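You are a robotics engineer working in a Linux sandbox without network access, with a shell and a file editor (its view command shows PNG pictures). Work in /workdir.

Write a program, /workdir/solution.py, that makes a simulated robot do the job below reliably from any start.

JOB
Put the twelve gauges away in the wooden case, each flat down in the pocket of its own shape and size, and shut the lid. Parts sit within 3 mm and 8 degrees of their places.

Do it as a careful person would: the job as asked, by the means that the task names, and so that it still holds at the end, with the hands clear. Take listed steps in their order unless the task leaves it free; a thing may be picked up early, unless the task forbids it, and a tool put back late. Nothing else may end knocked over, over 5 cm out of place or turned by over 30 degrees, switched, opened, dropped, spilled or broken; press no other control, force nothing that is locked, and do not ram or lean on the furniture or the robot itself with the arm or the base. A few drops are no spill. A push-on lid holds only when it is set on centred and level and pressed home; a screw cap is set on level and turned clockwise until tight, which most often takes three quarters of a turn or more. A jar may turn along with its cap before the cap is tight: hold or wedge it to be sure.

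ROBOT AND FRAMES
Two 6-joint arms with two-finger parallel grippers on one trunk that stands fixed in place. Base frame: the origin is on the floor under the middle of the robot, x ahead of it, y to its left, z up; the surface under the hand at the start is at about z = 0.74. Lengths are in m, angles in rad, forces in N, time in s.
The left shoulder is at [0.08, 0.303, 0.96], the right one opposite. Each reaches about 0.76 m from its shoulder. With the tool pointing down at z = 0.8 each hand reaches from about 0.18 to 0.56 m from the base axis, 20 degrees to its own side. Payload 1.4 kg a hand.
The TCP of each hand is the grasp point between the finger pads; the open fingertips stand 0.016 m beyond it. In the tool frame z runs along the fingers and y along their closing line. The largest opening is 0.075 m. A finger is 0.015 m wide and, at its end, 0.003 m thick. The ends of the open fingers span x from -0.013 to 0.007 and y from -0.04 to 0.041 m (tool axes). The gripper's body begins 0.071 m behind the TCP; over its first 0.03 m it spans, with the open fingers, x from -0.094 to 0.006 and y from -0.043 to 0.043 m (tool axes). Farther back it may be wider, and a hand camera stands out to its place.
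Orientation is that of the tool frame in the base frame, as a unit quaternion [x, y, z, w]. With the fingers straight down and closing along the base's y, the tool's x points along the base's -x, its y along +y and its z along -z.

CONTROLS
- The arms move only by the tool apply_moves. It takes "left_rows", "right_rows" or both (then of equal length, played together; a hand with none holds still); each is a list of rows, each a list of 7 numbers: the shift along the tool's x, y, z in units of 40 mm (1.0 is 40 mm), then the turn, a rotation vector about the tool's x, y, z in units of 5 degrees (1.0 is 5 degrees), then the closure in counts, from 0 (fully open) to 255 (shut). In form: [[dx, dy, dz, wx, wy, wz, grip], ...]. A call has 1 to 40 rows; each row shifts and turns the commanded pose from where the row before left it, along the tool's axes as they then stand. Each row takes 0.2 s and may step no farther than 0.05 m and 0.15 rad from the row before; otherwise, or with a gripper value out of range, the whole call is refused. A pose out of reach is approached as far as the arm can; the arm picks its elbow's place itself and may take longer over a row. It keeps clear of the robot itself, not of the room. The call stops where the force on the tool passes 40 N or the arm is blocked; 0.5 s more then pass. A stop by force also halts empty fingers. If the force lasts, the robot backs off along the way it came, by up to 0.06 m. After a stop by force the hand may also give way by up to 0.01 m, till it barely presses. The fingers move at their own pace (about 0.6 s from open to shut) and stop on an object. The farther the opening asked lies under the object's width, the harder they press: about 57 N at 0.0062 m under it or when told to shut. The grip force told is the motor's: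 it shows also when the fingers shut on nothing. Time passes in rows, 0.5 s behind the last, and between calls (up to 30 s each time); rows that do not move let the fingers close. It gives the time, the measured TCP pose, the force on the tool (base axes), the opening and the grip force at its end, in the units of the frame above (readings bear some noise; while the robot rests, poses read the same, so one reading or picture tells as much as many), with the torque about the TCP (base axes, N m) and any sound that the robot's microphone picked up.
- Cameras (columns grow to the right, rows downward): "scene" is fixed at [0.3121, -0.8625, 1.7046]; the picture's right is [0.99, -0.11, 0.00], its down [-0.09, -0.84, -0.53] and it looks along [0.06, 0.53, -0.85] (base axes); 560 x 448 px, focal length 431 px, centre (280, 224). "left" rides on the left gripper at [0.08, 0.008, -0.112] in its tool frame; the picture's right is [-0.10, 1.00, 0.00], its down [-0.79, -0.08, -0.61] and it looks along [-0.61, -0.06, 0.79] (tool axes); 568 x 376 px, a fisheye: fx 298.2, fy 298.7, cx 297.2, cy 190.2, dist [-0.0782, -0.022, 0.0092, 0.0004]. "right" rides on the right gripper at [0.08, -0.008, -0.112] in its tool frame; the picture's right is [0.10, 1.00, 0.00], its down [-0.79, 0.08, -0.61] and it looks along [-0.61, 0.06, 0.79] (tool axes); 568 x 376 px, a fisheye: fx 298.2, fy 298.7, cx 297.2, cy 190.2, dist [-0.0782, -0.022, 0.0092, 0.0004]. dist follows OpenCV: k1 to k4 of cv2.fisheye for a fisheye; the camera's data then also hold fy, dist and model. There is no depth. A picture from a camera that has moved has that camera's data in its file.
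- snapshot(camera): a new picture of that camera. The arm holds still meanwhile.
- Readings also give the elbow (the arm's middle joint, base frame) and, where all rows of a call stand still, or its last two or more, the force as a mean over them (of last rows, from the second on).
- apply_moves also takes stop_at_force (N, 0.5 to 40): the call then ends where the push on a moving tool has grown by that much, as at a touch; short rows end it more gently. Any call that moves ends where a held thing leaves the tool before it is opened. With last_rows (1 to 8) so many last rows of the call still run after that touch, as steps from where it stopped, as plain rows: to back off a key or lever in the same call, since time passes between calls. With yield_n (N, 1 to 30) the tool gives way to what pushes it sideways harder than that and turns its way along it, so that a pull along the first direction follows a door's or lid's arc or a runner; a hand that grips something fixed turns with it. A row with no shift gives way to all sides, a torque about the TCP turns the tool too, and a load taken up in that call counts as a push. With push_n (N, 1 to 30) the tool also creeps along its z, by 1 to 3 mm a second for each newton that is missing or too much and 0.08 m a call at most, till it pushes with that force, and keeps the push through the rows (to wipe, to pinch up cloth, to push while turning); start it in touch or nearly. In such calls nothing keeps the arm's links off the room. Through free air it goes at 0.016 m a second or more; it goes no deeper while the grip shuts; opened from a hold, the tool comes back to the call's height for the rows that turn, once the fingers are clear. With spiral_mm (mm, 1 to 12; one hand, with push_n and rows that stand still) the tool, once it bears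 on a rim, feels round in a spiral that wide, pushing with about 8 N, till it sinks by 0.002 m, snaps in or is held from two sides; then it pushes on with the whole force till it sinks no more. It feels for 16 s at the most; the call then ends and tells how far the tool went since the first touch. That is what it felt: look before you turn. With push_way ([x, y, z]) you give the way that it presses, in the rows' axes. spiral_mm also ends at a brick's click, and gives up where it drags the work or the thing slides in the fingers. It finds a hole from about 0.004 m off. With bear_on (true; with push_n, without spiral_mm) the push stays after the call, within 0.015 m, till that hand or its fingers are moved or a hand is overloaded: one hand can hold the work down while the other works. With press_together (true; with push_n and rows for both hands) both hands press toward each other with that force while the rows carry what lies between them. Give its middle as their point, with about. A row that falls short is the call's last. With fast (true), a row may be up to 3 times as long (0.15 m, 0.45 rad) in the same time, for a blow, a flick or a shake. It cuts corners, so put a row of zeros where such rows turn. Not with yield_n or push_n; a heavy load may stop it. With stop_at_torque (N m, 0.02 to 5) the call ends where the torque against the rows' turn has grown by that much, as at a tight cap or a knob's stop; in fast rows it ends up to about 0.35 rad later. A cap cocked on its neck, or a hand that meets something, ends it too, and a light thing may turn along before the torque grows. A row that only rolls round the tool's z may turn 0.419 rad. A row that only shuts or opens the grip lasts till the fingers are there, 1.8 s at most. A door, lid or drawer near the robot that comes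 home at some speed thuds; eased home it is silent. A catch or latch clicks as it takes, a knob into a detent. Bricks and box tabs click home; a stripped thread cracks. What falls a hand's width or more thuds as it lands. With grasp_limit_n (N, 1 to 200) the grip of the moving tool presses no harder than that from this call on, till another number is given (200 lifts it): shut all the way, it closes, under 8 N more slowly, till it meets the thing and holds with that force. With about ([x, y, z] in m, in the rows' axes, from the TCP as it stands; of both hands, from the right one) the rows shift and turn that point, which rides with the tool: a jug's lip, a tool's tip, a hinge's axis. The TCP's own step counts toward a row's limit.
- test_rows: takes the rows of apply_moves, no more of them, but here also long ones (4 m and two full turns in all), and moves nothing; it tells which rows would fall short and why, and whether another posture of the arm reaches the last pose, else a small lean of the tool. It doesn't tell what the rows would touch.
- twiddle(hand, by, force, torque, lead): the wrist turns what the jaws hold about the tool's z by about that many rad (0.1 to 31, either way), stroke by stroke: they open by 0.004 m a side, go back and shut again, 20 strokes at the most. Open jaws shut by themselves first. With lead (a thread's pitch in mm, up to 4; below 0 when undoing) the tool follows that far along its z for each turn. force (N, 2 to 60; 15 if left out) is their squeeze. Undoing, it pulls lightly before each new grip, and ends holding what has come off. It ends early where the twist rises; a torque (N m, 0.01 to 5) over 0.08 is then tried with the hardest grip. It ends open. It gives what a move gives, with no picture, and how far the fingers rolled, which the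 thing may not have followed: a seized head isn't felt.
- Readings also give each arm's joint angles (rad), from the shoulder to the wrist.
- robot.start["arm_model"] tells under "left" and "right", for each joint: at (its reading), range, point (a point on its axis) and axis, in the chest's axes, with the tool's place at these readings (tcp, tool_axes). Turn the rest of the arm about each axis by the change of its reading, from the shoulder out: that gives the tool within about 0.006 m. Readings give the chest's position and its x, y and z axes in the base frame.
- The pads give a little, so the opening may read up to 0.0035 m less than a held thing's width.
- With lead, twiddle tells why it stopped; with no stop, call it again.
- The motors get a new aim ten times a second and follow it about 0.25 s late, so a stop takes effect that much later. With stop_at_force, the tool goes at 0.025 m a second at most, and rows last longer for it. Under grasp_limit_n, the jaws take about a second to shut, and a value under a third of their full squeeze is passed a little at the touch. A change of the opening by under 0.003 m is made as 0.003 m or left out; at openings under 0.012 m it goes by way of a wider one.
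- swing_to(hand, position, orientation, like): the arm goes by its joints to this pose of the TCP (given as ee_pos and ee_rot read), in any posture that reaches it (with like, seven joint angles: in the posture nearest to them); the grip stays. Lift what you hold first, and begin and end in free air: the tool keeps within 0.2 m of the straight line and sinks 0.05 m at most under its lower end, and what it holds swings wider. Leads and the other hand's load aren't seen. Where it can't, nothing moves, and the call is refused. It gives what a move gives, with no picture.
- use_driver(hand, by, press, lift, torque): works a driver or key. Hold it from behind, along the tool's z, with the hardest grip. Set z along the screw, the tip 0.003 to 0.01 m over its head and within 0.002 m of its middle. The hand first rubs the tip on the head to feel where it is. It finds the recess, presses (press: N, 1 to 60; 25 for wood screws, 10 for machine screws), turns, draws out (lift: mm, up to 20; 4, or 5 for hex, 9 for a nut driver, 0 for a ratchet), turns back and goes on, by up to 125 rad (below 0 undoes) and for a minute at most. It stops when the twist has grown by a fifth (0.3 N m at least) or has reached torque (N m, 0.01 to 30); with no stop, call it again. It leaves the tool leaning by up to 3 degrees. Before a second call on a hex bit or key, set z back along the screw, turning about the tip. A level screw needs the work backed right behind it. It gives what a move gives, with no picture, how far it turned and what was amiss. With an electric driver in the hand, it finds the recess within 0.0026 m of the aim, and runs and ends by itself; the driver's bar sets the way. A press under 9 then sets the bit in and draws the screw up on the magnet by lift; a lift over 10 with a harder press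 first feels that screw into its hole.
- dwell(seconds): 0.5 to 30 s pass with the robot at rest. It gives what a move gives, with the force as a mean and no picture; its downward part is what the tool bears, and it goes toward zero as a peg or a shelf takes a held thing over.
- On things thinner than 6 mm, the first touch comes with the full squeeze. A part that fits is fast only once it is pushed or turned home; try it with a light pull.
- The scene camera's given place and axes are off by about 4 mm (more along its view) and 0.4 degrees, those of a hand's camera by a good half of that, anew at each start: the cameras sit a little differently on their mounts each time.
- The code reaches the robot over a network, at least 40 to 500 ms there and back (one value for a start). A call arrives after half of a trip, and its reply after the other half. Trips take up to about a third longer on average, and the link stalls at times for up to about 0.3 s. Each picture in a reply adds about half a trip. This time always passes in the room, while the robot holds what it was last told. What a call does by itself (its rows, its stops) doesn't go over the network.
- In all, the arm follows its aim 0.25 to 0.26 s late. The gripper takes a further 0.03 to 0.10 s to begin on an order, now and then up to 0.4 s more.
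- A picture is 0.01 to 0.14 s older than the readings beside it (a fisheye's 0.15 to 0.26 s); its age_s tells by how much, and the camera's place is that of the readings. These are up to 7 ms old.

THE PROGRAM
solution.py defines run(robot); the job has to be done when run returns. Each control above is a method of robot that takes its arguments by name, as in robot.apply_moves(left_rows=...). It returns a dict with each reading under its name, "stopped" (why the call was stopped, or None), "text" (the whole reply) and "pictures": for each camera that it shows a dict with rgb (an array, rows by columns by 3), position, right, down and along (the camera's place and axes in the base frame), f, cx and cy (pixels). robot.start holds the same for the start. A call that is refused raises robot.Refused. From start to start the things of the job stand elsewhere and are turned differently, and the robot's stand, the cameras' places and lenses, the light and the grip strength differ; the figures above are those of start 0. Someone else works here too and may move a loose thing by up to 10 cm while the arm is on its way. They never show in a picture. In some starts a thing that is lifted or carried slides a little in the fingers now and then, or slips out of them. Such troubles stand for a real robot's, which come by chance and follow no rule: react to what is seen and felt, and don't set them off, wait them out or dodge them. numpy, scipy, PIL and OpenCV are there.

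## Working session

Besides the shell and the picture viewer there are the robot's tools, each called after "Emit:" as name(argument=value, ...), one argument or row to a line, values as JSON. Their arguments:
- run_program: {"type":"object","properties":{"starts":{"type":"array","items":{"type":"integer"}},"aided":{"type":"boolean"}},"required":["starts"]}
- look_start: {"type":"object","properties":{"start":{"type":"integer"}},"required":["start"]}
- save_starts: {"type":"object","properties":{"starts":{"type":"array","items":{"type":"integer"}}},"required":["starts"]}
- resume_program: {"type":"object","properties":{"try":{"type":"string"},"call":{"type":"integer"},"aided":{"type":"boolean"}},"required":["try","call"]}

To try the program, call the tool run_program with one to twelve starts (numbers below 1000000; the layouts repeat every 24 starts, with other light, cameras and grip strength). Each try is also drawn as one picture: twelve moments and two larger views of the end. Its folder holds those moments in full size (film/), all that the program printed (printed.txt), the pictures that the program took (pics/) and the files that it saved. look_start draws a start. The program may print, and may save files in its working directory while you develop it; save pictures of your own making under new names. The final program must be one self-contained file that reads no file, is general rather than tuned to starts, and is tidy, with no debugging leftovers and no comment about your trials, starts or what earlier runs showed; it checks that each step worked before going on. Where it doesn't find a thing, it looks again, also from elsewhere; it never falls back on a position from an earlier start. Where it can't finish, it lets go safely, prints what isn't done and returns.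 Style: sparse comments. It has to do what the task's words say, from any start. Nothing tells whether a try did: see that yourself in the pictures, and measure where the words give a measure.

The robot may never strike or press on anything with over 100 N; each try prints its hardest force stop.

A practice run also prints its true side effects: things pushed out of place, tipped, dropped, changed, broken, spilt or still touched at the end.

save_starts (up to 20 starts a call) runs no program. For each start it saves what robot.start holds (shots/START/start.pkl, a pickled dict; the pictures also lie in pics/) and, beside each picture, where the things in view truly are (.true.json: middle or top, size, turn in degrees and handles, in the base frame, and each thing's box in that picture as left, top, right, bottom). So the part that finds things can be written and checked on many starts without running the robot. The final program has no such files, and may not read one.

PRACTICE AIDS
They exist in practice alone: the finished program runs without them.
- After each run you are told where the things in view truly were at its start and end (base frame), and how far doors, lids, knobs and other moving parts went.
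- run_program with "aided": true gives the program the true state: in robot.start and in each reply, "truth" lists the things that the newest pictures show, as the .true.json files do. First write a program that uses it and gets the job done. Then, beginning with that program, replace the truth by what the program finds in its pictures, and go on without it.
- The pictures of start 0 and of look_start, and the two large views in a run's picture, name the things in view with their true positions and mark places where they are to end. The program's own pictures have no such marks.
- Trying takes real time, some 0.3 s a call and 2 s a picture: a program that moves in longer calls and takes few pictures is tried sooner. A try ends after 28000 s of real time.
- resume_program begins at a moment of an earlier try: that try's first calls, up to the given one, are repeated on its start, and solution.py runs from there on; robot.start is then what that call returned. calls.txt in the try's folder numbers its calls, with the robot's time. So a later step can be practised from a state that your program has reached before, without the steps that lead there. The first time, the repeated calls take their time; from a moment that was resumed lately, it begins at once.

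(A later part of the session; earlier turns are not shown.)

```bash
cd /workdir && cat runs/010_start18/log.txt | tr -s ' '
```

```text
 2.1 arm left [0.2 0.3 2. 0.9 0. 0. ] [ 0. 18.6 20.5 -39.1 0. 0. ]
 17.0 ramp 0.03 1 sd [0.65 0.84 0.76] mean [-2.3 0.3 -2.3] q [-0. 8. 2. 2. -1. 2.] [2.7 4.8 3.5 2.7 1.7 3.4]
 34.5 ramp 0.03 3 sd [0.37 0.59 0.72] mean [-1.9 -0.3 -2.5] q [-2. 7. 4. -1. -1. 1.] [2.8 2.7 2.1 3.6 1.8 2.6]
 59.2 ramp 0.03 8 sd [0.54 0.98 0.52] mean [-1.4 -1.5 -3.1] q [-6. 9. 3. -3. -2. -4.] [3.2 2.5 2.3 2.3 1.8 5.2]
 100.5 ramp 0.03 20 sd [1.17 0.76 0.3 ] mean [ 0.9 -3.7 -3.2] q [-12. 19. -9. 1. 1. -10.] [1.9 5. 7. 4.1 2.4 2.2]
 120.9 ramp 0.07 4 sd [0.78 0.87 0.42] mean [ 2. -5. -2.] q [-15. 24. -20. 11. 3. -12.] [3.2 3.1 5. 3.3 1.3 2.3]
 149.5 ramp 0.07 10 sd [0.21 0.55 0.45] mean [ 2.5 -4.4 -2.3] q [-12. 25. -20. 8. 4. -11.] [2.1 1.5 2.9 3.4 1.8 2.2]
 182.8 dither 2.0 12 1 sd [0.78 1.06 0.81] mean [ 2.7 -3.4 -1.4] q [ -8. 19. -17. 6. 4. -10.] [2.3 2.4 2.7 1.5 2.5 1.7]
 242.7 dither 1.6 30 1 sd [0.94 1. 0.47] mean [ 3.1 -3.3 -1.9] q [ -8. 23. -20. 7. 4. -10.] [2.9 1.4 3. 2.3 2.4 2.7]
 299.3 dither 2.0 14 2 sd [0.89 0.22 0.54] mean [ 2.9 -3.8 -1.4] q [-10. 21. -20. 8. 4. -12.] [0.7 2.5 4. 2.6 1.5 1.3]
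 300.4 [-0.79 1.66 0.43 6.34 4.26 0.65] [-12.15 22.4 -23.75 -3.72 5.87 -14.31]
 301.5 [0.21 5.32 2.93 8.34 6.26 2.48] [ -9.5 22.2 -23. -3.3 7.86 -13.65]
 302.6 [ 1.21 8.99 5.43 10.34 8.26 4.31] [ -9.23 22.77 -23.31 -3.05 7.86 -13.38]
 303.7 [ 2.21 12.66 7.93 12.34 10.26 6.15] [-10.54 22.79 -22.04 -1.62 5.86 -14.69]
 304.8 [ 3.21 16.32 10.43 14.34 12.26 7.98] [-10.39 22.23 -21.29 -1.45 5.86 -10.55]
 305.9 [ 4.21 19.99 12.93 16.34 14.26 9.81] [-10.7 22.18 -21.23 -1.43 5.86 -10.86]
 307.0 [ 5.21 23.66 15.43 18.34 16.26 11.65] [-10.71 30.33 -17.06 0.76 7.19 -6.84]
 308.2 [ 6.21 27.32 17.93 20.34 18.26 13.48] [-10.59 30.44 -15.41 2.51 7.18 -4.73]
 309.2 [ 7.21 30.99 20.43 22.34 20.26 15.31] [ -8.62 36.46 -15.35 2.18 12.72 -2.68]
 310.4 [ 8.21 34.66 22.93 24.34 22.26 17.15] [-8.71 37.53 -8.67 5.95 12.47 -4.74]
 311.4 [ 9.21 38.32 25.43 26.34 24.26 18.98] [-6.85 44.43 -7.94 7.28 16. -2.79]
 312.5 [10.21 41.99 27.93 28.34 26.26 20.81] [-6.94 45.11 -5.63 10.12 17.97 -0.86]
 313.6 [11.21 45.66 30.43 30.34 28.26 22.65] [-5.58 50.36 -7.66 9.01 21.59 2.6 ]
 314.7 [12.21 49.32 32.93 32.34 30.26 24.48] [-6.75 50.66 -0.32 14.85 19.53 -0.59]
 317.4 arm right [-0.15 0.57 1.57 0.75 -0. -0. ] [ 0. 13.2 20.99 -34.19 0. 0. ]
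 333.1 ramp 0.03 1 sd [0.79 0.61 0.34] mean [-2.6 0.3 -3.3] q [ 1. 2. 10. -3. 0. -0.] [1.9 2.5 5. 3.3 2. 2.5]
 351.1 ramp 0.03 3 sd [0.45 0.63 0.51] mean [-0.6 -0.2 -1.2] q [ 0. 2. 2. -1. 2. 1.] [1.5 1.8 3.2 2.9 2.5 2.1]
 376.3 ramp 0.03 8 sd [0.84 0.54 0.58] mean [-0.7 -0.4 -1.3] q [0. 3. 1. 1. 3. 3.] [1.7 3.4 6.7 4.9 1.9 2.2]
 418.3 ramp 0.03 20 sd [0.61 1.8 0.86] mean [-0.6 -4. -3.8] q [-8. 10. -0. -2. 1. -7.] [4.1 2.3 2.7 1.3 3.4 6.5]
 438.8 ramp 0.07 4 sd [0.99 0.93 0.72] mean [ 0.2 -6. -3.4] q [-13. 14. -8. 4. -2. -18.] [2. 4.9 8.3 6.3 1.8 1.8]
 467.5 ramp 0.07 10 sd [0.7 0.43 1.38] mean [-0.6 -6.6 -3.8] q [-14. 12. -4. 3. -1. -18.] [0.9 2.8 2.7 2.9 1.6 1.8]
 500.7 dither 2.0 12 1 sd [0.43 0.95 0.61] mean [-1.4 -7. -4.3] q [-15. 12. -1. 2. 1. -18.] [2.3 2.6 3.4 2.8 1.4 2.7]
 560.6 dither 1.6 30 1 sd [0.82 0.73 0.92] mean [-0.6 -6.3 -4.1] q [-13. 12. -3. 1. -0. -17.] [1.6 3.3 2.2 1.5 1.5 1.3]
 617.6 dither 2.0 14 2 sd [1.4 0.37 1.08] mean [-0.5 -6.2 -4.7] q [-13. 15. -5. 2. 1. -19.] [0.9 4.1 5.8 2.5 0.8 2. ]
 618.8 [ 4.61 1.9 -1.13 2.87 -0.45 -1.92] [ -8.23 17.73 -13.01 -3.77 -1.56 -20.88]
 619.8 [ 5.61 5.57 1.37 4.87 1.55 -0.09] [ -8.46 18.18 -12.47 -2.79 -1.61 -21.11]
 621.0 [6.61 9.23 3.87 6.87 3.55 1.75] [ -8.46 18.31 -12.26 -2.44 -1.61 -21.11]
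 622.1 [ 7.61 12.9 6.37 8.87 5.55 3.58] [ -6.42 20.37 -13.46 -1.39 0.61 -21.35]
 623.2 [ 8.61 16.57 8.87 10.87 7.55 5.41] [ -6.77 20.57 -13.38 -1.12 0.77 -19.71]
 624.4 [ 9.61 20.23 11.37 12.87 9.55 7.25] [ -6.42 20.13 -10.44 3.38 0.44 -21.33]
 625.5 [10.61 23.9 13.87 14.87 11.55 9.08] [ -5.19 21.82 -9.06 4.63 2.89 -20.39]
 626.5 [11.61 27.57 16.37 16.87 13.55 10.91] [ -5.43 18.77 1.35 11.99 2.83 -20.63]
 627.6 [12.61 31.23 18.87 18.87 15.55 12.75] [ -5.63 26.2 -2.6 9.28 3.52 -19.03]
 628.7 [13.61 34.9 21.37 20.87 17.55 14.58] [ -5.47 25.96 -0.53 11.12 3.56 -18.87]
 629.9 [14.61 38.57 23.87 22.87 19.55 16.41] [ -4.57 29.74 4.03 13.51 4.29 -18.04]
 631.0 [15.61 42.23 26.37 24.87 21.55 18.25] [ -5.1 31.68 8.84 18.27 4.56 -16.6 ]
 632.1 [16.61 45.9 28.87 26.87 23.55 20.08] [ -3.62 37.17 11.13 20.39 9.81 -11.67]
 633.3 [17.61 49.57 31.37 28.87 25.55 21.91] [-4.24 43.43 12.52 20.01 12.72 -8.69]
```

```bash
cd /workdir && wc -l src/*.py dev/*.py && cat src/a_geometry.py src/b_kinematics.py
```

```text
  179 src/a_geometry.py
  147 src/b_kinematics.py
  109 src/c_belief.py
  339 src/d_vision.py
  139 src/d_vision2.py
  234 src/e_scene.py
  196 src/f_arm.py
  196 src/g_handling.py
   26 dev/c0.py
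   46 dev/hook.py
   54 dev/k0.py
   42 dev/r1.py
   21 dev/r2.py
   77 dev/trk.py
 1805 total
"""Put twelve gauges into their pockets in the wooden case and shut the lid."""

import copy
import functools
import itertools
from dataclasses import dataclass

import cv2
import numpy as np
from scipy.optimize import linear_sum_assignment
from scipy.sparse.csgraph import dijkstra
from scipy.spatial.transform import Rotation


class Trouble(Exception):
    """A step did not work out; the caller may look again and retry."""


# ---------------------------------------------------------------- frames

def rot(axis, angle):
    angle = np.asarray(angle, float)
    i, j = (axis + 1) % 3, (axis + 2) % 3
    T = np.zeros(angle.shape + (4, 4))
    T[..., axis, axis] = T[..., 3, 3] = 1
    T[..., i, i] = T[..., j, j] = np.cos(angle)
    T[..., j, i] = np.sin(angle)
    T[..., i, j] = -T[..., j, i]
    return T


def shift(x, y, z):
    T = np.zeros(np.broadcast(x, y, z).shape + (4, 4)) + np.eye(4)
    T[..., 0, 3], T[..., 1, 3], T[..., 2, 3] = x, y, z
    return T


def up(height):
    return shift(0, 0, height)


def flat(x, y, z, yaw):
    return shift(x, y, z) @ rot(2, yaw)


def inv(T):
    out = np.zeros_like(T)
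    out[..., :3, :3] = np.swapaxes(T[..., :3, :3], -1, -2)
    out[..., :3, 3:] = -out[..., :3, :3] @ T[..., :3, 3:]
    out[..., 3, 3] = 1
    return out


def carry(T, points):
    return points @ np.swapaxes(T[..., :3, :3], -1, -2) + T[..., None, :3, 3]


def from_vector(v):
    T = shift(*v[:3])
    T[:3, :3] = cv2.Rodrigues(np.array(v[3:], float))[0]
    return T


def to_vector(T):
    return np.concatenate([T[..., :3, 3], Rotation.from_matrix(T[..., :3, :3]).as_rotvec()], -1)


def yaw_of(T):
    return np.arctan2(T[..., 1, 0], T[..., 0, 0])


def lean_of(T):
    return np.arccos(np.clip(np.abs(T[..., 2, 2]), 0, 1))


def wrap(angle, period=2 * np.pi):
    return (angle + period / 2) % period - period / 2


def norm(v):
    return np.sqrt(np.sum(np.square(v), -1))


def unit(v):
    return v / (norm(v)[..., None] + 1e-12)


def corners(low, high):
    return np.array(list(itertools.product(*zip(low, high))))


def rectangle(length, width):
    return np.array([[-1, -1], [1, -1], [1, 1], [-1, 1]]) * [length / 2, width / 2]


def polygon(radius, count, phase=0.0):
    angles = phase + np.arange(count) * 2 * np.pi / count
    return radius * np.c_[np.cos(angles), np.sin(angles)]


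# ---------------------------------------------------------------- the things

TABLE = 0.74
RIM = TABLE + 0.032
INSERT = -0.003
POCKET_DEPTH = 0.012
PLAY = 0.001
CASE_BOX = (-0.165, -0.105, -0.032), (0.165, 0.105, 0.0)
LID_BOX = (-0.165, -0.212, 0.0), (0.165, -0.002, 0.040)
TAB_BOX = (-0.025, -0.230, 0.011), (0.025, -0.212, 0.017)
LID_OPEN = np.radians(112)


def lid_frame(angle):
    return shift(0, 0.107, 0) @ rot(0, -np.asarray(angle))


@dataclass(frozen=True, eq=False)
class Gauge:
    """Its frame lies in the middle of its foot; `turns` counts the ways it fits its pocket."""
    name: str
    shape: str
    finish: str
    outline: np.ndarray
    height: float
    pocket: tuple
    turns: int
    bore: float = 0.0
    balance: float = 0.0

    @property
    def round(self):
        return self.shape in ("ring", "ball")

    @property
    def radius(self):
        return norm(self.outline).max()

    @property
    def box(self):
        return (*self.outline.min(0), 0.0), (*self.outline.max(0), self.height)

    @property
    def depth(self):
        return 0.272 * self.height if self.shape == "ball" else POCKET_DEPTH

    @property
    def seat(self):
        return shift(*self.pocket, INSERT - self.depth)


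def block(name, length, pocket):
    return Gauge(name + " gauge block", "prism", "steel", rectangle(length, 0.024), 0.024, pocket, 2)


def ring(name, outer, inner, pocket):
    return Gauge(name + " ring gauge", "ring", "black", polygon(outer / 2, 24), 0.024, pocket, 24, inner / 2)


def ball(name, finish, size, pocket):
    return Gauge(name + " master sphere", "ball", finish, polygon(size / 2, 24), size, pocket, 24)


WEDGE = np.array([[-0.026, -0.012], [0.026, -0.012], [0.002, 0.012], [-0.026, 0.012]])
GAUGES = (
    block("long", 0.058, (-0.108, -0.068)),
    block("medium", 0.04267, (-0.022, -0.068)),
    block("short", 0.032, (0.045, -0.068)),
    Gauge("vee block", "vee", "black", rectangle(0.044, 0.032), 0.028, (0.116, -0.064), 2),
    ring("large", 0.058, 0.04267, (-0.112, -0.005)),
    ring("medium", 0.047, 0.030, (-0.026, -0.005)),
    ring("small", 0.036, 0.020, (0.046, -0.005)),
    Gauge("hexagon gauge", "prism", "steel", polygon(0.02078, 6, np.pi / 6), 0.024, (0.116, 0.0), 6),
    Gauge("angle gauge", "prism", "brass", WEDGE, 0.024, (0.116, 0.066), 1, balance=-0.007),
    ball("large", "white", 0.04267, (-0.112, 0.068)),
    ball("medium", "steel", 0.035, (-0.036, 0.068)),
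    ball("small", "brass", 0.028, (0.036, 0.068)),
)
REST = Gauge("sphere rest", "prism", "black", rectangle(0.17, 0.044), 0.012, None, 2)
# ---------------------------------------------------------------- kinematics

SIDES = {"left": 1, "right": -1}
UPPER_ARM, FOREARM, ELBOW_BEND, WRIST = 0.264, 0.25224, 0.24018, 0.0739
WRIST_TO_TCP = np.array([0.044, 0.0, 0.1664])
JOINT_LOW = np.array([-1.7, -0.8, 0.42, -1.47, -1.42, -1.99])
JOINT_HIGH = np.array([1.7, 1.95, 2.75, 1.47, 1.42, 1.99])
WIDE = 0.075
PINCH = np.array([-0.001, 0.0, 0.008])


def shoulder(side):
    return np.array([0.06, 0.3 * side, 0.96])


def links(side, q):
    """Frames of the upper arm, forearm, wrist and tool."""
    upper = flat(*shoulder(side), q[..., 0]) @ shift(0.02, 0, 0) @ rot(1, q[..., 1])
    fore = upper @ up(UPPER_ARM) @ rot(1, q[..., 2] - ELBOW_BEND)
    wrist = fore @ up(FOREARM) @ rot(1, q[..., 3] + ELBOW_BEND)
    tool = wrist @ up(WRIST) @ rot(0, q[..., 4]) @ rot(2, q[..., 5]) @ shift(*WRIST_TO_TCP)
    return upper, fore, wrist, tool


def forward(side, q):
    return links(side, np.asarray(q))[3]


def inverse(side, T):
    """Joint angles for tool poses; a pose out of reach gives an elbow beyond its limit."""
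    w = T[..., :3, 3] - T[..., :3, :3] @ WRIST_TO_TCP - shoulder(side)
    swing = np.arctan2(w[..., 1], w[..., 0])
    R = rot(2, -swing) @ T
    pitch = np.arctan2(R[..., 0, 2], R[..., 2, 2]) % (2 * np.pi)
    out = norm(w[..., :2]) - 0.02 - WRIST * np.sin(pitch)
    rise = w[..., 2] - WRIST * np.cos(pitch)
    cosine = (out ** 2 + rise ** 2 - UPPER_ARM ** 2 - FOREARM ** 2) / (2 * UPPER_ARM * FOREARM)
    bend = np.arccos(np.clip(cosine, -1, 1))
    lift = np.arctan2(out, rise) - np.arctan2(FOREARM * np.sin(bend), UPPER_ARM + FOREARM * np.cos(bend))
    elbow = bend + ELBOW_BEND
    return np.stack([swing, lift, elbow, pitch - lift - elbow, -np.arcsin(np.clip(R[..., 1, 2], -1, 1)),
                     np.arctan2(R[..., 1, 0], R[..., 1, 1])], -1)


def aim(yaw, tilt, bank=0.0):
    """Tool pose about its pinch point: fingers down, then tilted toward `yaw` and banked sideways."""
    return rot(2, yaw) @ rot(0, bank) @ rot(1, np.pi - np.asarray(tilt)) @ shift(*-PINCH)


def grid(*axes):
    return [a.ravel() for a in np.meshgrid(*axes, indexing="ij")]


# ---------------------------------------------------------------- clearance

LINK_BALLS = (
    np.array([[0, 0, 0.13, 0.045], [0, 0, 0.2, 0.047], [0, 0, 0.264, 0.055]]),
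    np.array([[-0.05, 0, 0.05, 0.05], [-0.036, 0, 0.105, 0.043], [-0.024, 0, 0.155, 0.042],
              [-0.012, 0, 0.205, 0.044]]),
    np.array([[0, 0, 0, 0.046], [-0.07, 0, 0.072, 0.049], [0, 0, 0.06, 0.04]]),
)
HAND_BALLS = np.array([
    [-0.044, 0, -0.125, 0.038], [-0.074, 0.026, -0.082, 0.029], [-0.074, -0.026, -0.082, 0.029],
    [-0.014, 0.026, -0.082, 0.029], [-0.014, -0.026, -0.082, 0.029], [0.008, 0, -0.122, 0.014],
    [0.032, 0, -0.121, 0.014], [0.056, 0, -0.12, 0.014], [0.086, 0, -0.12, 0.021]])
# x, distance from the pad, z, radius
FINGER_BALLS = np.array([
    [0.002, 0.001, 0.0125, 0.0035], [0.003, 0.002, 0.0, 0.0035], [-0.01, 0.002, 0.0, 0.0035],
    [0.002, 0.004, -0.015, 0.006], [-0.02, 0.004, -0.015, 0.006], [-0.001, 0.008, -0.032, 0.01],
    [-0.03, 0.006, -0.032, 0.01], [-0.005, 0.012, -0.055, 0.017], [-0.031, 0.012, -0.057, 0.016],
    [-0.057, 0.011, -0.059, 0.016], [-0.083, 0.01, -0.062, 0.016]])
TRUNK_BOXES = (((-0.08, -0.435, 0.785), (0.168, 0.435, 0.848)), ((-0.08, -0.04, 0.8), (0.01, 0.04, 1.8)),
               ((0.01, 0.25, 0.8), (0.125, 0.35, 1.01)), ((0.01, -0.35, 0.8), (0.125, -0.25, 1.01)))


def arm_balls(side, q, opening, load=None):
    """Centres and radii of balls that cover the arm and what it holds."""
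    fingers = [(FINGER_BALLS + [0, opening / 2, 0, 0]) * [1, s, 1, 1] for s in (1, -1)]
    groups = LINK_BALLS + (np.vstack([HAND_BALLS, *fingers] + ([] if load is None else [load])),)
    centres = [carry(frame, group[:, :3]) for frame, group in zip(links(side, q), groups)]
    return np.concatenate(centres, -2), np.concatenate([group[:, 3] for group in groups])


def load_balls(gauge, in_hand):
    if gauge.shape == "ball":
        return np.c_[carry(in_hand, np.array([[0, 0, gauge.radius]])), gauge.radius]
    outline = gauge.outline[::3] if gauge.round else gauge.outline
    points = np.c_[outline - 0.006 * unit(outline), np.full(len(outline), 0.008)]
    return np.c_[carry(in_hand, points), np.full(len(points), 0.008)]


@dataclass
class Solid:
    """A box, or the upright cylinder inside it."""
    frame: np.ndarray
    box: tuple
    round: bool = False

    def distance(self, points):
        low, high = np.array(self.box)
        local = np.abs(carry(inv(self.frame), points.reshape(-1, 3)) - (low + high) / 2).T
        if self.round:
            local[0], local[1] = np.hypot(local[0], local[1]), -1
        gap = local - (high - low)[:, None] / 2
        outside = np.sqrt(np.sum(np.maximum(gap, 0) ** 2, 0))
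        return (outside + np.minimum(gap.max(0), 0)).reshape(points.shape[:-1])

    def corners(self):
        return carry(self.frame, corners(*self.box))


def case_solids(case, lid_angle):
    lid = case @ lid_frame(lid_angle)
    return [Solid(case, CASE_BOX), Solid(lid, LID_BOX), Solid(lid, TAB_BOX)]


TRUNK = [Solid(np.eye(4), box) for box in TRUNK_BOXES]


@dataclass
class Space:
    """What one arm has to keep clear of."""
    side: int
    solids: list
    opening: float = WIDE
    load: np.ndarray = None
    other_arm: tuple = None

    def gaps(self, q):
        """Distances of the arm from the table and from everything else."""
        centres, radii = arm_balls(self.side, q, self.opening, self.load)
        nearest = np.min([solid.distance(centres) for solid in self.solids + TRUNK], 0)
        own = norm(centres[:, 10:, None] - centres[:, None, :6]) - radii[:6]
        nearest[:, 10:] = np.minimum(nearest[:, 10:], own.min(2) + 0.012)
        if self.other_arm is not None:
            others, sizes = self.other_arm
            squares = np.sum(centres ** 2, -1)[..., None] + np.sum(others ** 2, -1) - 2 * centres @ others.T
            nearest = np.minimum(nearest, (np.sqrt(np.abs(squares)) - sizes).min(2) - 0.01)
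        return (centres[..., 2] - radii).min(1) - TABLE, (nearest - radii).min(1)

    def clearance(self, q):
        return np.minimum(*self.gaps(q))

    def headroom(self, q):
        """Clearance for travel, which keeps well above whatever lies on the table."""
        table, rest = self.gaps(q)
        return np.minimum(0.3 * table, rest)
```

```bash
cd /workdir && cat src/c_belief.py src/f_arm.py
```

```text
# ---------------------------------------------------------------- estimation

# Mean and spread, in mrad, of the terms by which a joint's true angle differs from its reading.
JOINT_ERRORS = {
    "offset": ((0, 0, 0, 0, 0, 0), (15, 10, 25, 40, 35, 25)),
    "sag": ((0, 1, 4.5, 8, 18, 20), (1, 0.7, 3, 4, 10, 10)),
    "backlash": ((-2.6, -1.1, -1, -1, -1, -1.4), (0.7, 0.7, 0.7, 0.7, 0.7, 0.7)),
    "ripple": ((0, 0, 0, 0, 0, 0), (3.5, 4, 5, 5, 4, 5)),
}
LINK_MASSES = ((1.47, (0, 0, 0.132)), (0.98, (0, 0, 0.126)), (0.87, (0, 0, 0.064)), (0.7, (-0.04, 0, -0.09)))


def adjoint(T):
    R = T[:3, :3]
    return np.block([[R, np.cross(T[:3, 3], R.T).T], [np.zeros((3, 3)), R]])


def gravity_torque(q):
    frames = links(1, q[..., None, :] + 1e-5 * np.eye(7, 6))
    energy = sum(mass * frame[..., 2, :] @ (*at, 1) for (mass, at), frame in zip(LINK_MASSES, frames))
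    return 9.81e5 * (energy[..., 6:] - energy[..., :6])


def on_table(position, turn, height=0.0):
    return np.array([position, position, height, 0, 0, turn])


class Belief:
    """Kalman filter over the poses of things and cameras and the reading errors of the joints."""

    def __init__(self):
        self.slot, self.value, self.parent = {}, {}, {}
        self.reading, self.heading = {}, {}
        self.P = np.zeros((0, 0))
        for hand in SIDES:
            self.heading[hand] = np.zeros(6)
            for term, (mean, spread) in JOINT_ERRORS.items():
                self.put((hand, term), np.array(mean) / 1000, np.array(spread) / 1000)

    def put(self, name, value, spread, parent=None):
        if name not in self.slot:
            self.slot[name] = slice(len(self.P), len(self.P) + 6)
            self.P = np.pad(self.P, (0, 6))
        self.value[name], self.parent[name] = value, parent
        self.P[self.slot[name]] = self.P[:, self.slot[name]] = 0
        self.loosen(name, spread)

    def loosen(self, name, spread):
        self.P[self.slot[name], self.slot[name]] += np.diag(np.square(spread))

    def read(self, hand, q):
        step = np.abs(q - self.reading.get(hand, q))
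        self.reading[hand] = q
        kept = np.exp(-step / 0.4 - np.minimum(5 * step, 0.03))
        slot = self.slot[hand, "ripple"]
        self.value[hand, "ripple"] *= kept
        self.P[slot] *= kept[:, None]
        self.P[:, slot] *= kept
        self.loosen((hand, "ripple"), np.sqrt(1 - kept ** 2) * JOINT_ERRORS["ripple"][1] / 1000)

    @staticmethod
    def factors(q, heading):
        return {"offset": 1, "sag": gravity_torque(q), "backlash": heading, "ripple": 1}

    def error(self, hand, q, heading=0):
        return sum(self.value[hand, term] * factor for term, factor in self.factors(q, heading).items())

    def joints(self, hand):
        return self.reading[hand] + self.error(hand, self.reading[hand], self.heading[hand])

    def pose(self, name):
        if name is None:
            return np.eye(4)
        if name in SIDES:
            return forward(SIDES[name], self.joints(name))
        return self.pose(self.parent[name]) @ self.value[name]

    def twists(self, name):
        """How a frame moves in the room with each entry of the state."""
        J = np.zeros((6, len(self.P)))
        if name in SIDES:
            nudged = forward(SIDES[name], self.joints(name) + 1e-6 * np.eye(6))
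            screws = to_vector(nudged @ inv(self.pose(name))).T / 1e-6
            for term, factor in self.factors(self.reading[name], self.heading[name]).items():
                J[:, self.slot[name, term]] = screws * factor
        elif name is not None:
            J = self.twists(self.parent[name])
            J[:, self.slot[name]] = adjoint(self.pose(name))
        return J

    def relative(self, name, viewer):
        T = self.pose(name)
        return inv(self.pose(viewer)) @ T, adjoint(inv(T)) @ (self.twists(name) - self.twists(viewer))

    def attach(self, name, parent):
        T, H = self.relative(name, parent)
        change = np.eye(len(self.P))
        change[self.slot[name]] = H
        self.P = change @ self.P @ change.T
        self.value[name], self.parent[name] = T, parent

    def correct(self, H, surprise, noise):
        gain = np.linalg.solve(H @ self.P @ H.T + noise, H @ self.P).T
        step = gain @ surprise
        self.P -= gain @ H @ self.P
        self.P = (self.P + self.P.T) / 2
        for name, slot in self.slot.items():
            value = self.value[name]
            self.value[name] = value + step[slot] if value.ndim == 1 else value @ from_vector(step[slot])
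# ---------------------------------------------------------------- moving an arm

FRICTION = np.array([0.006, 0.022, 0.015, 0.012, 0.012, 0.011])
WRIST_LEAD = np.array([0, 0, 0, 1.0, 1.0, 1.0])
MARGIN = 0.025


def joint_line(a, b, step=0.025):
    return np.linspace(a, b, int(np.max(np.abs(b - a) * [1, 1, 1, 0.6, 0.5, 0.3]) / step) + 2)


def between(marks, values, at):
    return np.stack([np.interp(at, marks, column) for column in values.T], -1)


def effort(side, a, b):
    reach = norm(forward(side, a)[..., :3, 3] - forward(side, b)[..., :3, 3])
    return reach + 0.12 * norm(a - b)


def find_path(space, limits, start, goal):
    """Shortest chain of free joint-space lines; the margin narrows only toward its two ends."""
    side, ends = space.side, np.array([start, goal])
    poses = forward(side, ends)
    room = np.minimum(space.headroom(ends), MARGIN)
    room = room - 0.3 * np.abs(room) - 0.0005

    def free(a, b):
        q = joint_line(a, b)
        away = norm(forward(side, q)[:, None, :3, 3] - poses[:, :3, 3])
        return np.all(space.headroom(q) >= np.minimum(MARGIN, (room + 0.15 * np.maximum(away - 0.02, 0)).min(1)))

    if free(start, goal):
        return ends[1:]
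    random = np.random.default_rng(0)
    for count in (60, 400):
        exits = [move for d in (0.025, 0.05, 0.09, 0.15) for move in (up(d) @ poses, poses @ up(-d))]
        mixed = start + random.uniform(-0.3, 1.3, (count, 1)).clip(0, 1) * (goal - start)
        mixed += random.normal(0, 1, (count, 6)) * random.uniform(0.05, 0.5, (count, 1))
        mixed[:, 1] -= random.uniform(0, 0.8, count) ** 2
        nodes = np.clip(np.vstack([inverse(side, np.vstack(exits)), mixed]), *limits)
        nodes = np.vstack([ends, nodes[space.headroom(nodes) > max(room.min(), 0.004)]])
        costs = effort(side, nodes[:, None], nodes[None]) + 0.03
        costs += np.maximum(MARGIN - space.headroom(nodes), 0) * 6
        checked = set()
        for _ in range(count + 100):
            before = dijkstra(costs, indices=0, return_predecessors=True)[1]
            if before[1] < 0:
                break
            chain = [1]
            while chain[0]:
                chain.insert(0, before[chain[0]])
            for a, b in sorted(zip(chain, chain[1:]), key=min):
                if (a, b) not in checked and not free(nodes[a], nodes[b]):
                    costs[a, b] = costs[b, a] = 0
                    break
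                checked.add((a, b))
            else:
                return nodes[chain[1:]]
    raise Trouble("no free way for the arm")


class Arm:
    """Takes true joint angles and allows for reading errors, friction and the slow wrist."""

    def __init__(self, robot, name, belief):
        self.robot, self.name, self.side, self.belief = robot, name, SIDES[name], belief
        self.camera = name + " camera"
        self.note(robot.start)
        self.command = self.reading
        self.asked_opening = self.opening
        self.drag = {1: FRICTION.copy(), -1: -FRICTION}

    def note(self, reply):
        T = shift(*reply[self.name + "_ee_pos"])
        T[:3, :3] = Rotation.from_quat(reply[self.name + "_ee_rot"]).as_matrix()
        self.belief.read(self.name, inverse(self.side, T))
        self.opening = reply[self.name + "_opening"]

    @property
    def reading(self):
        return self.belief.reading[self.name]

    @property
    def q(self):
        return self.belief.joints(self.name)

    @property
    def pose(self):
        return self.belief.pose(self.name)

    @property
    def limits(self):
        error = self.belief.error(self.name, np.array([0, 0.9, 1.0, 0.8, 0, 0]))
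        return JOINT_LOW + np.maximum(error, -0.04), JOINT_HIGH + np.minimum(error, 0.04)

    def reaches(self, q, slack=0.0):
        low, high = self.limits
        return np.all((q > low - slack) & (q < high + slack), -1)

    def solve(self, poses):
        q = inverse(self.side, poses)
        if not np.all(self.reaches(q, np.array([0, 0, 0.13, 0.055, 0.08, 0.055]))):
            raise Trouble("out of reach")
        return q

    def send(self, commands, **options):
        """Play commanded joint angles as rows; tells why the robot stopped, if it did."""
        commands = np.vstack([self.command, commands])
        poses = forward(self.side, commands)
        steps = to_vector(inv(poses[:-1]) @ poses[1:])
        counts = np.maximum(norm(steps[:, :3]) / 0.048, norm(steps[:, 3:]) / 0.145).astype(int) + 1
        commands = between(np.r_[0, np.cumsum(counts)], commands, np.arange(counts.sum() + 1))
        poses = forward(self.side, commands)
        steps = to_vector(inv(poses[:-1]) @ poses[1:])
        grip = np.clip(255 * (1 - self.asked_opening / WIDE), 0, 255)
        rows = np.c_[steps[:, :3] / 0.04, steps[:, 3:] / np.radians(5), np.full(len(steps), round(grip))]
        for first in range(0, len(rows), 40):
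            reply = self.robot.apply_moves(**{self.name + "_rows": rows[first:first + 40].tolist()}, **options)
            self.note(reply)
            if reply["stopped"] or "out of reach" in reply["text"]:
                self.hold_here()
                return reply["stopped"] or "out of reach"
        self.command = commands[-1]
        return None

    def hold_here(self):
        """Make the commanded pose known again after a call that was cut short."""
        self.command = q = self.reading
        T, s = forward(self.side, q), -self.side
        like = [s * q[0], q[1], 0.0, q[2], q[3], s * q[4] + np.pi / 2, s * q[5]]
        try:
            self.note(self.robot.swing_to(hand=self.name, position=T[:3, 3].tolist(), like=[float(a) for a in like],
                                          orientation=Rotation.from_matrix(T[:3, :3]).as_quat().tolist()))
        except self.robot.Refused:
            pass

    def follow(self, path, pace=1.0, rest=1, lean=0.0, **options):
        """Go through the joint angles of `path`; `lean` is added to the commands, to push."""
        path = np.vstack([self.q, path])
        dense = np.vstack([joint_line(a, b, 0.05) for a, b in zip(path, path[1:])])
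        poses = forward(self.side, dense)
        steps = to_vector(inv(poses[:-1]) @ poses[1:])
        lengths = np.max([norm(steps[:, :3]) / 0.042, norm(steps[:, 3:]) / 0.125,
                          np.abs(np.diff(dense, axis=0)).max(1) / 0.16], 0)
        marks = np.r_[0, np.cumsum(lengths + 1e-9)] / pace
        count = int(marks[-1] + min(marks[-1], 2.5)) + 1
        speeds = np.minimum(np.minimum(np.arange(count) + 1, 0.8 * (count - np.arange(count))), 3)
        rows = between(marks, dense, np.r_[0, np.cumsum(speeds)] * marks[-1] / speeds.sum())
        moves = np.diff(rows, axis=0)
        headings = [self.belief.heading[self.name]]
        for move in moves:
            headings.append(np.where(np.abs(move) > 0.0005 / count, np.sign(move), headings[-1]))
        headings = np.array(headings[1:])
        wanted = rows[1:] - self.belief.error(self.name, rows[1:] - self.q + self.reading, headings)
        commands = wanted + self.drag[1] * (headings > 0) + self.drag[-1] * (headings < 0) + lean
        commands = np.vstack([commands + WRIST_LEAD * moves] + [commands[-1]] * rest)
        self.belief.heading[self.name] = headings[-1]
        return self.send(commands, **options)

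    def line(self, goal, count=6):
        start = self.pose
        turn = to_vector(inv(start) @ goal) * [0, 0, 0, 1, 1, 1]
        return np.array([shift(*(u * (goal - start)[:3, 3])) @ start @ from_vector(u * turn)
                         for u in np.arange(1, count + 1) / count])

    def slide(self, goal, pace=0.3, **options):
        return self.follow(self.solve(self.line(goal)), pace, **options)

    def learn_drag(self):
        for way in (1, -1):
            seen = way * np.clip(way * (self.command - self.reading), 0.2 * FRICTION, 2.2 * FRICTION)
            self.drag[way] = np.where(self.belief.heading[self.name] == way, seen, self.drag[way])

    def miss(self, goal):
        step = to_vector(inv(self.pose) @ goal)
        return max(norm(step[:3]), 0.05 * norm(step[3:]))

    def settle(self, goal, tolerance=0.001, tries=3):
        """Bring the tool to a pose nearby, through free air."""
        for _ in range(tries):
            if self.miss(goal) < tolerance:
                return
            stopped = self.slide(goal)
            if stopped:
                raise Trouble(stopped)
            self.learn_drag()

    def travel(self, space, goal, pace=1.0):
        stopped = self.follow(find_path(space, self.limits, self.q, goal), pace)
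        if stopped:
            raise Trouble(stopped)

    def jaws(self, opening, **options):
        self.asked_opening = opening
        self.send([self.command] * 2, **options)
```

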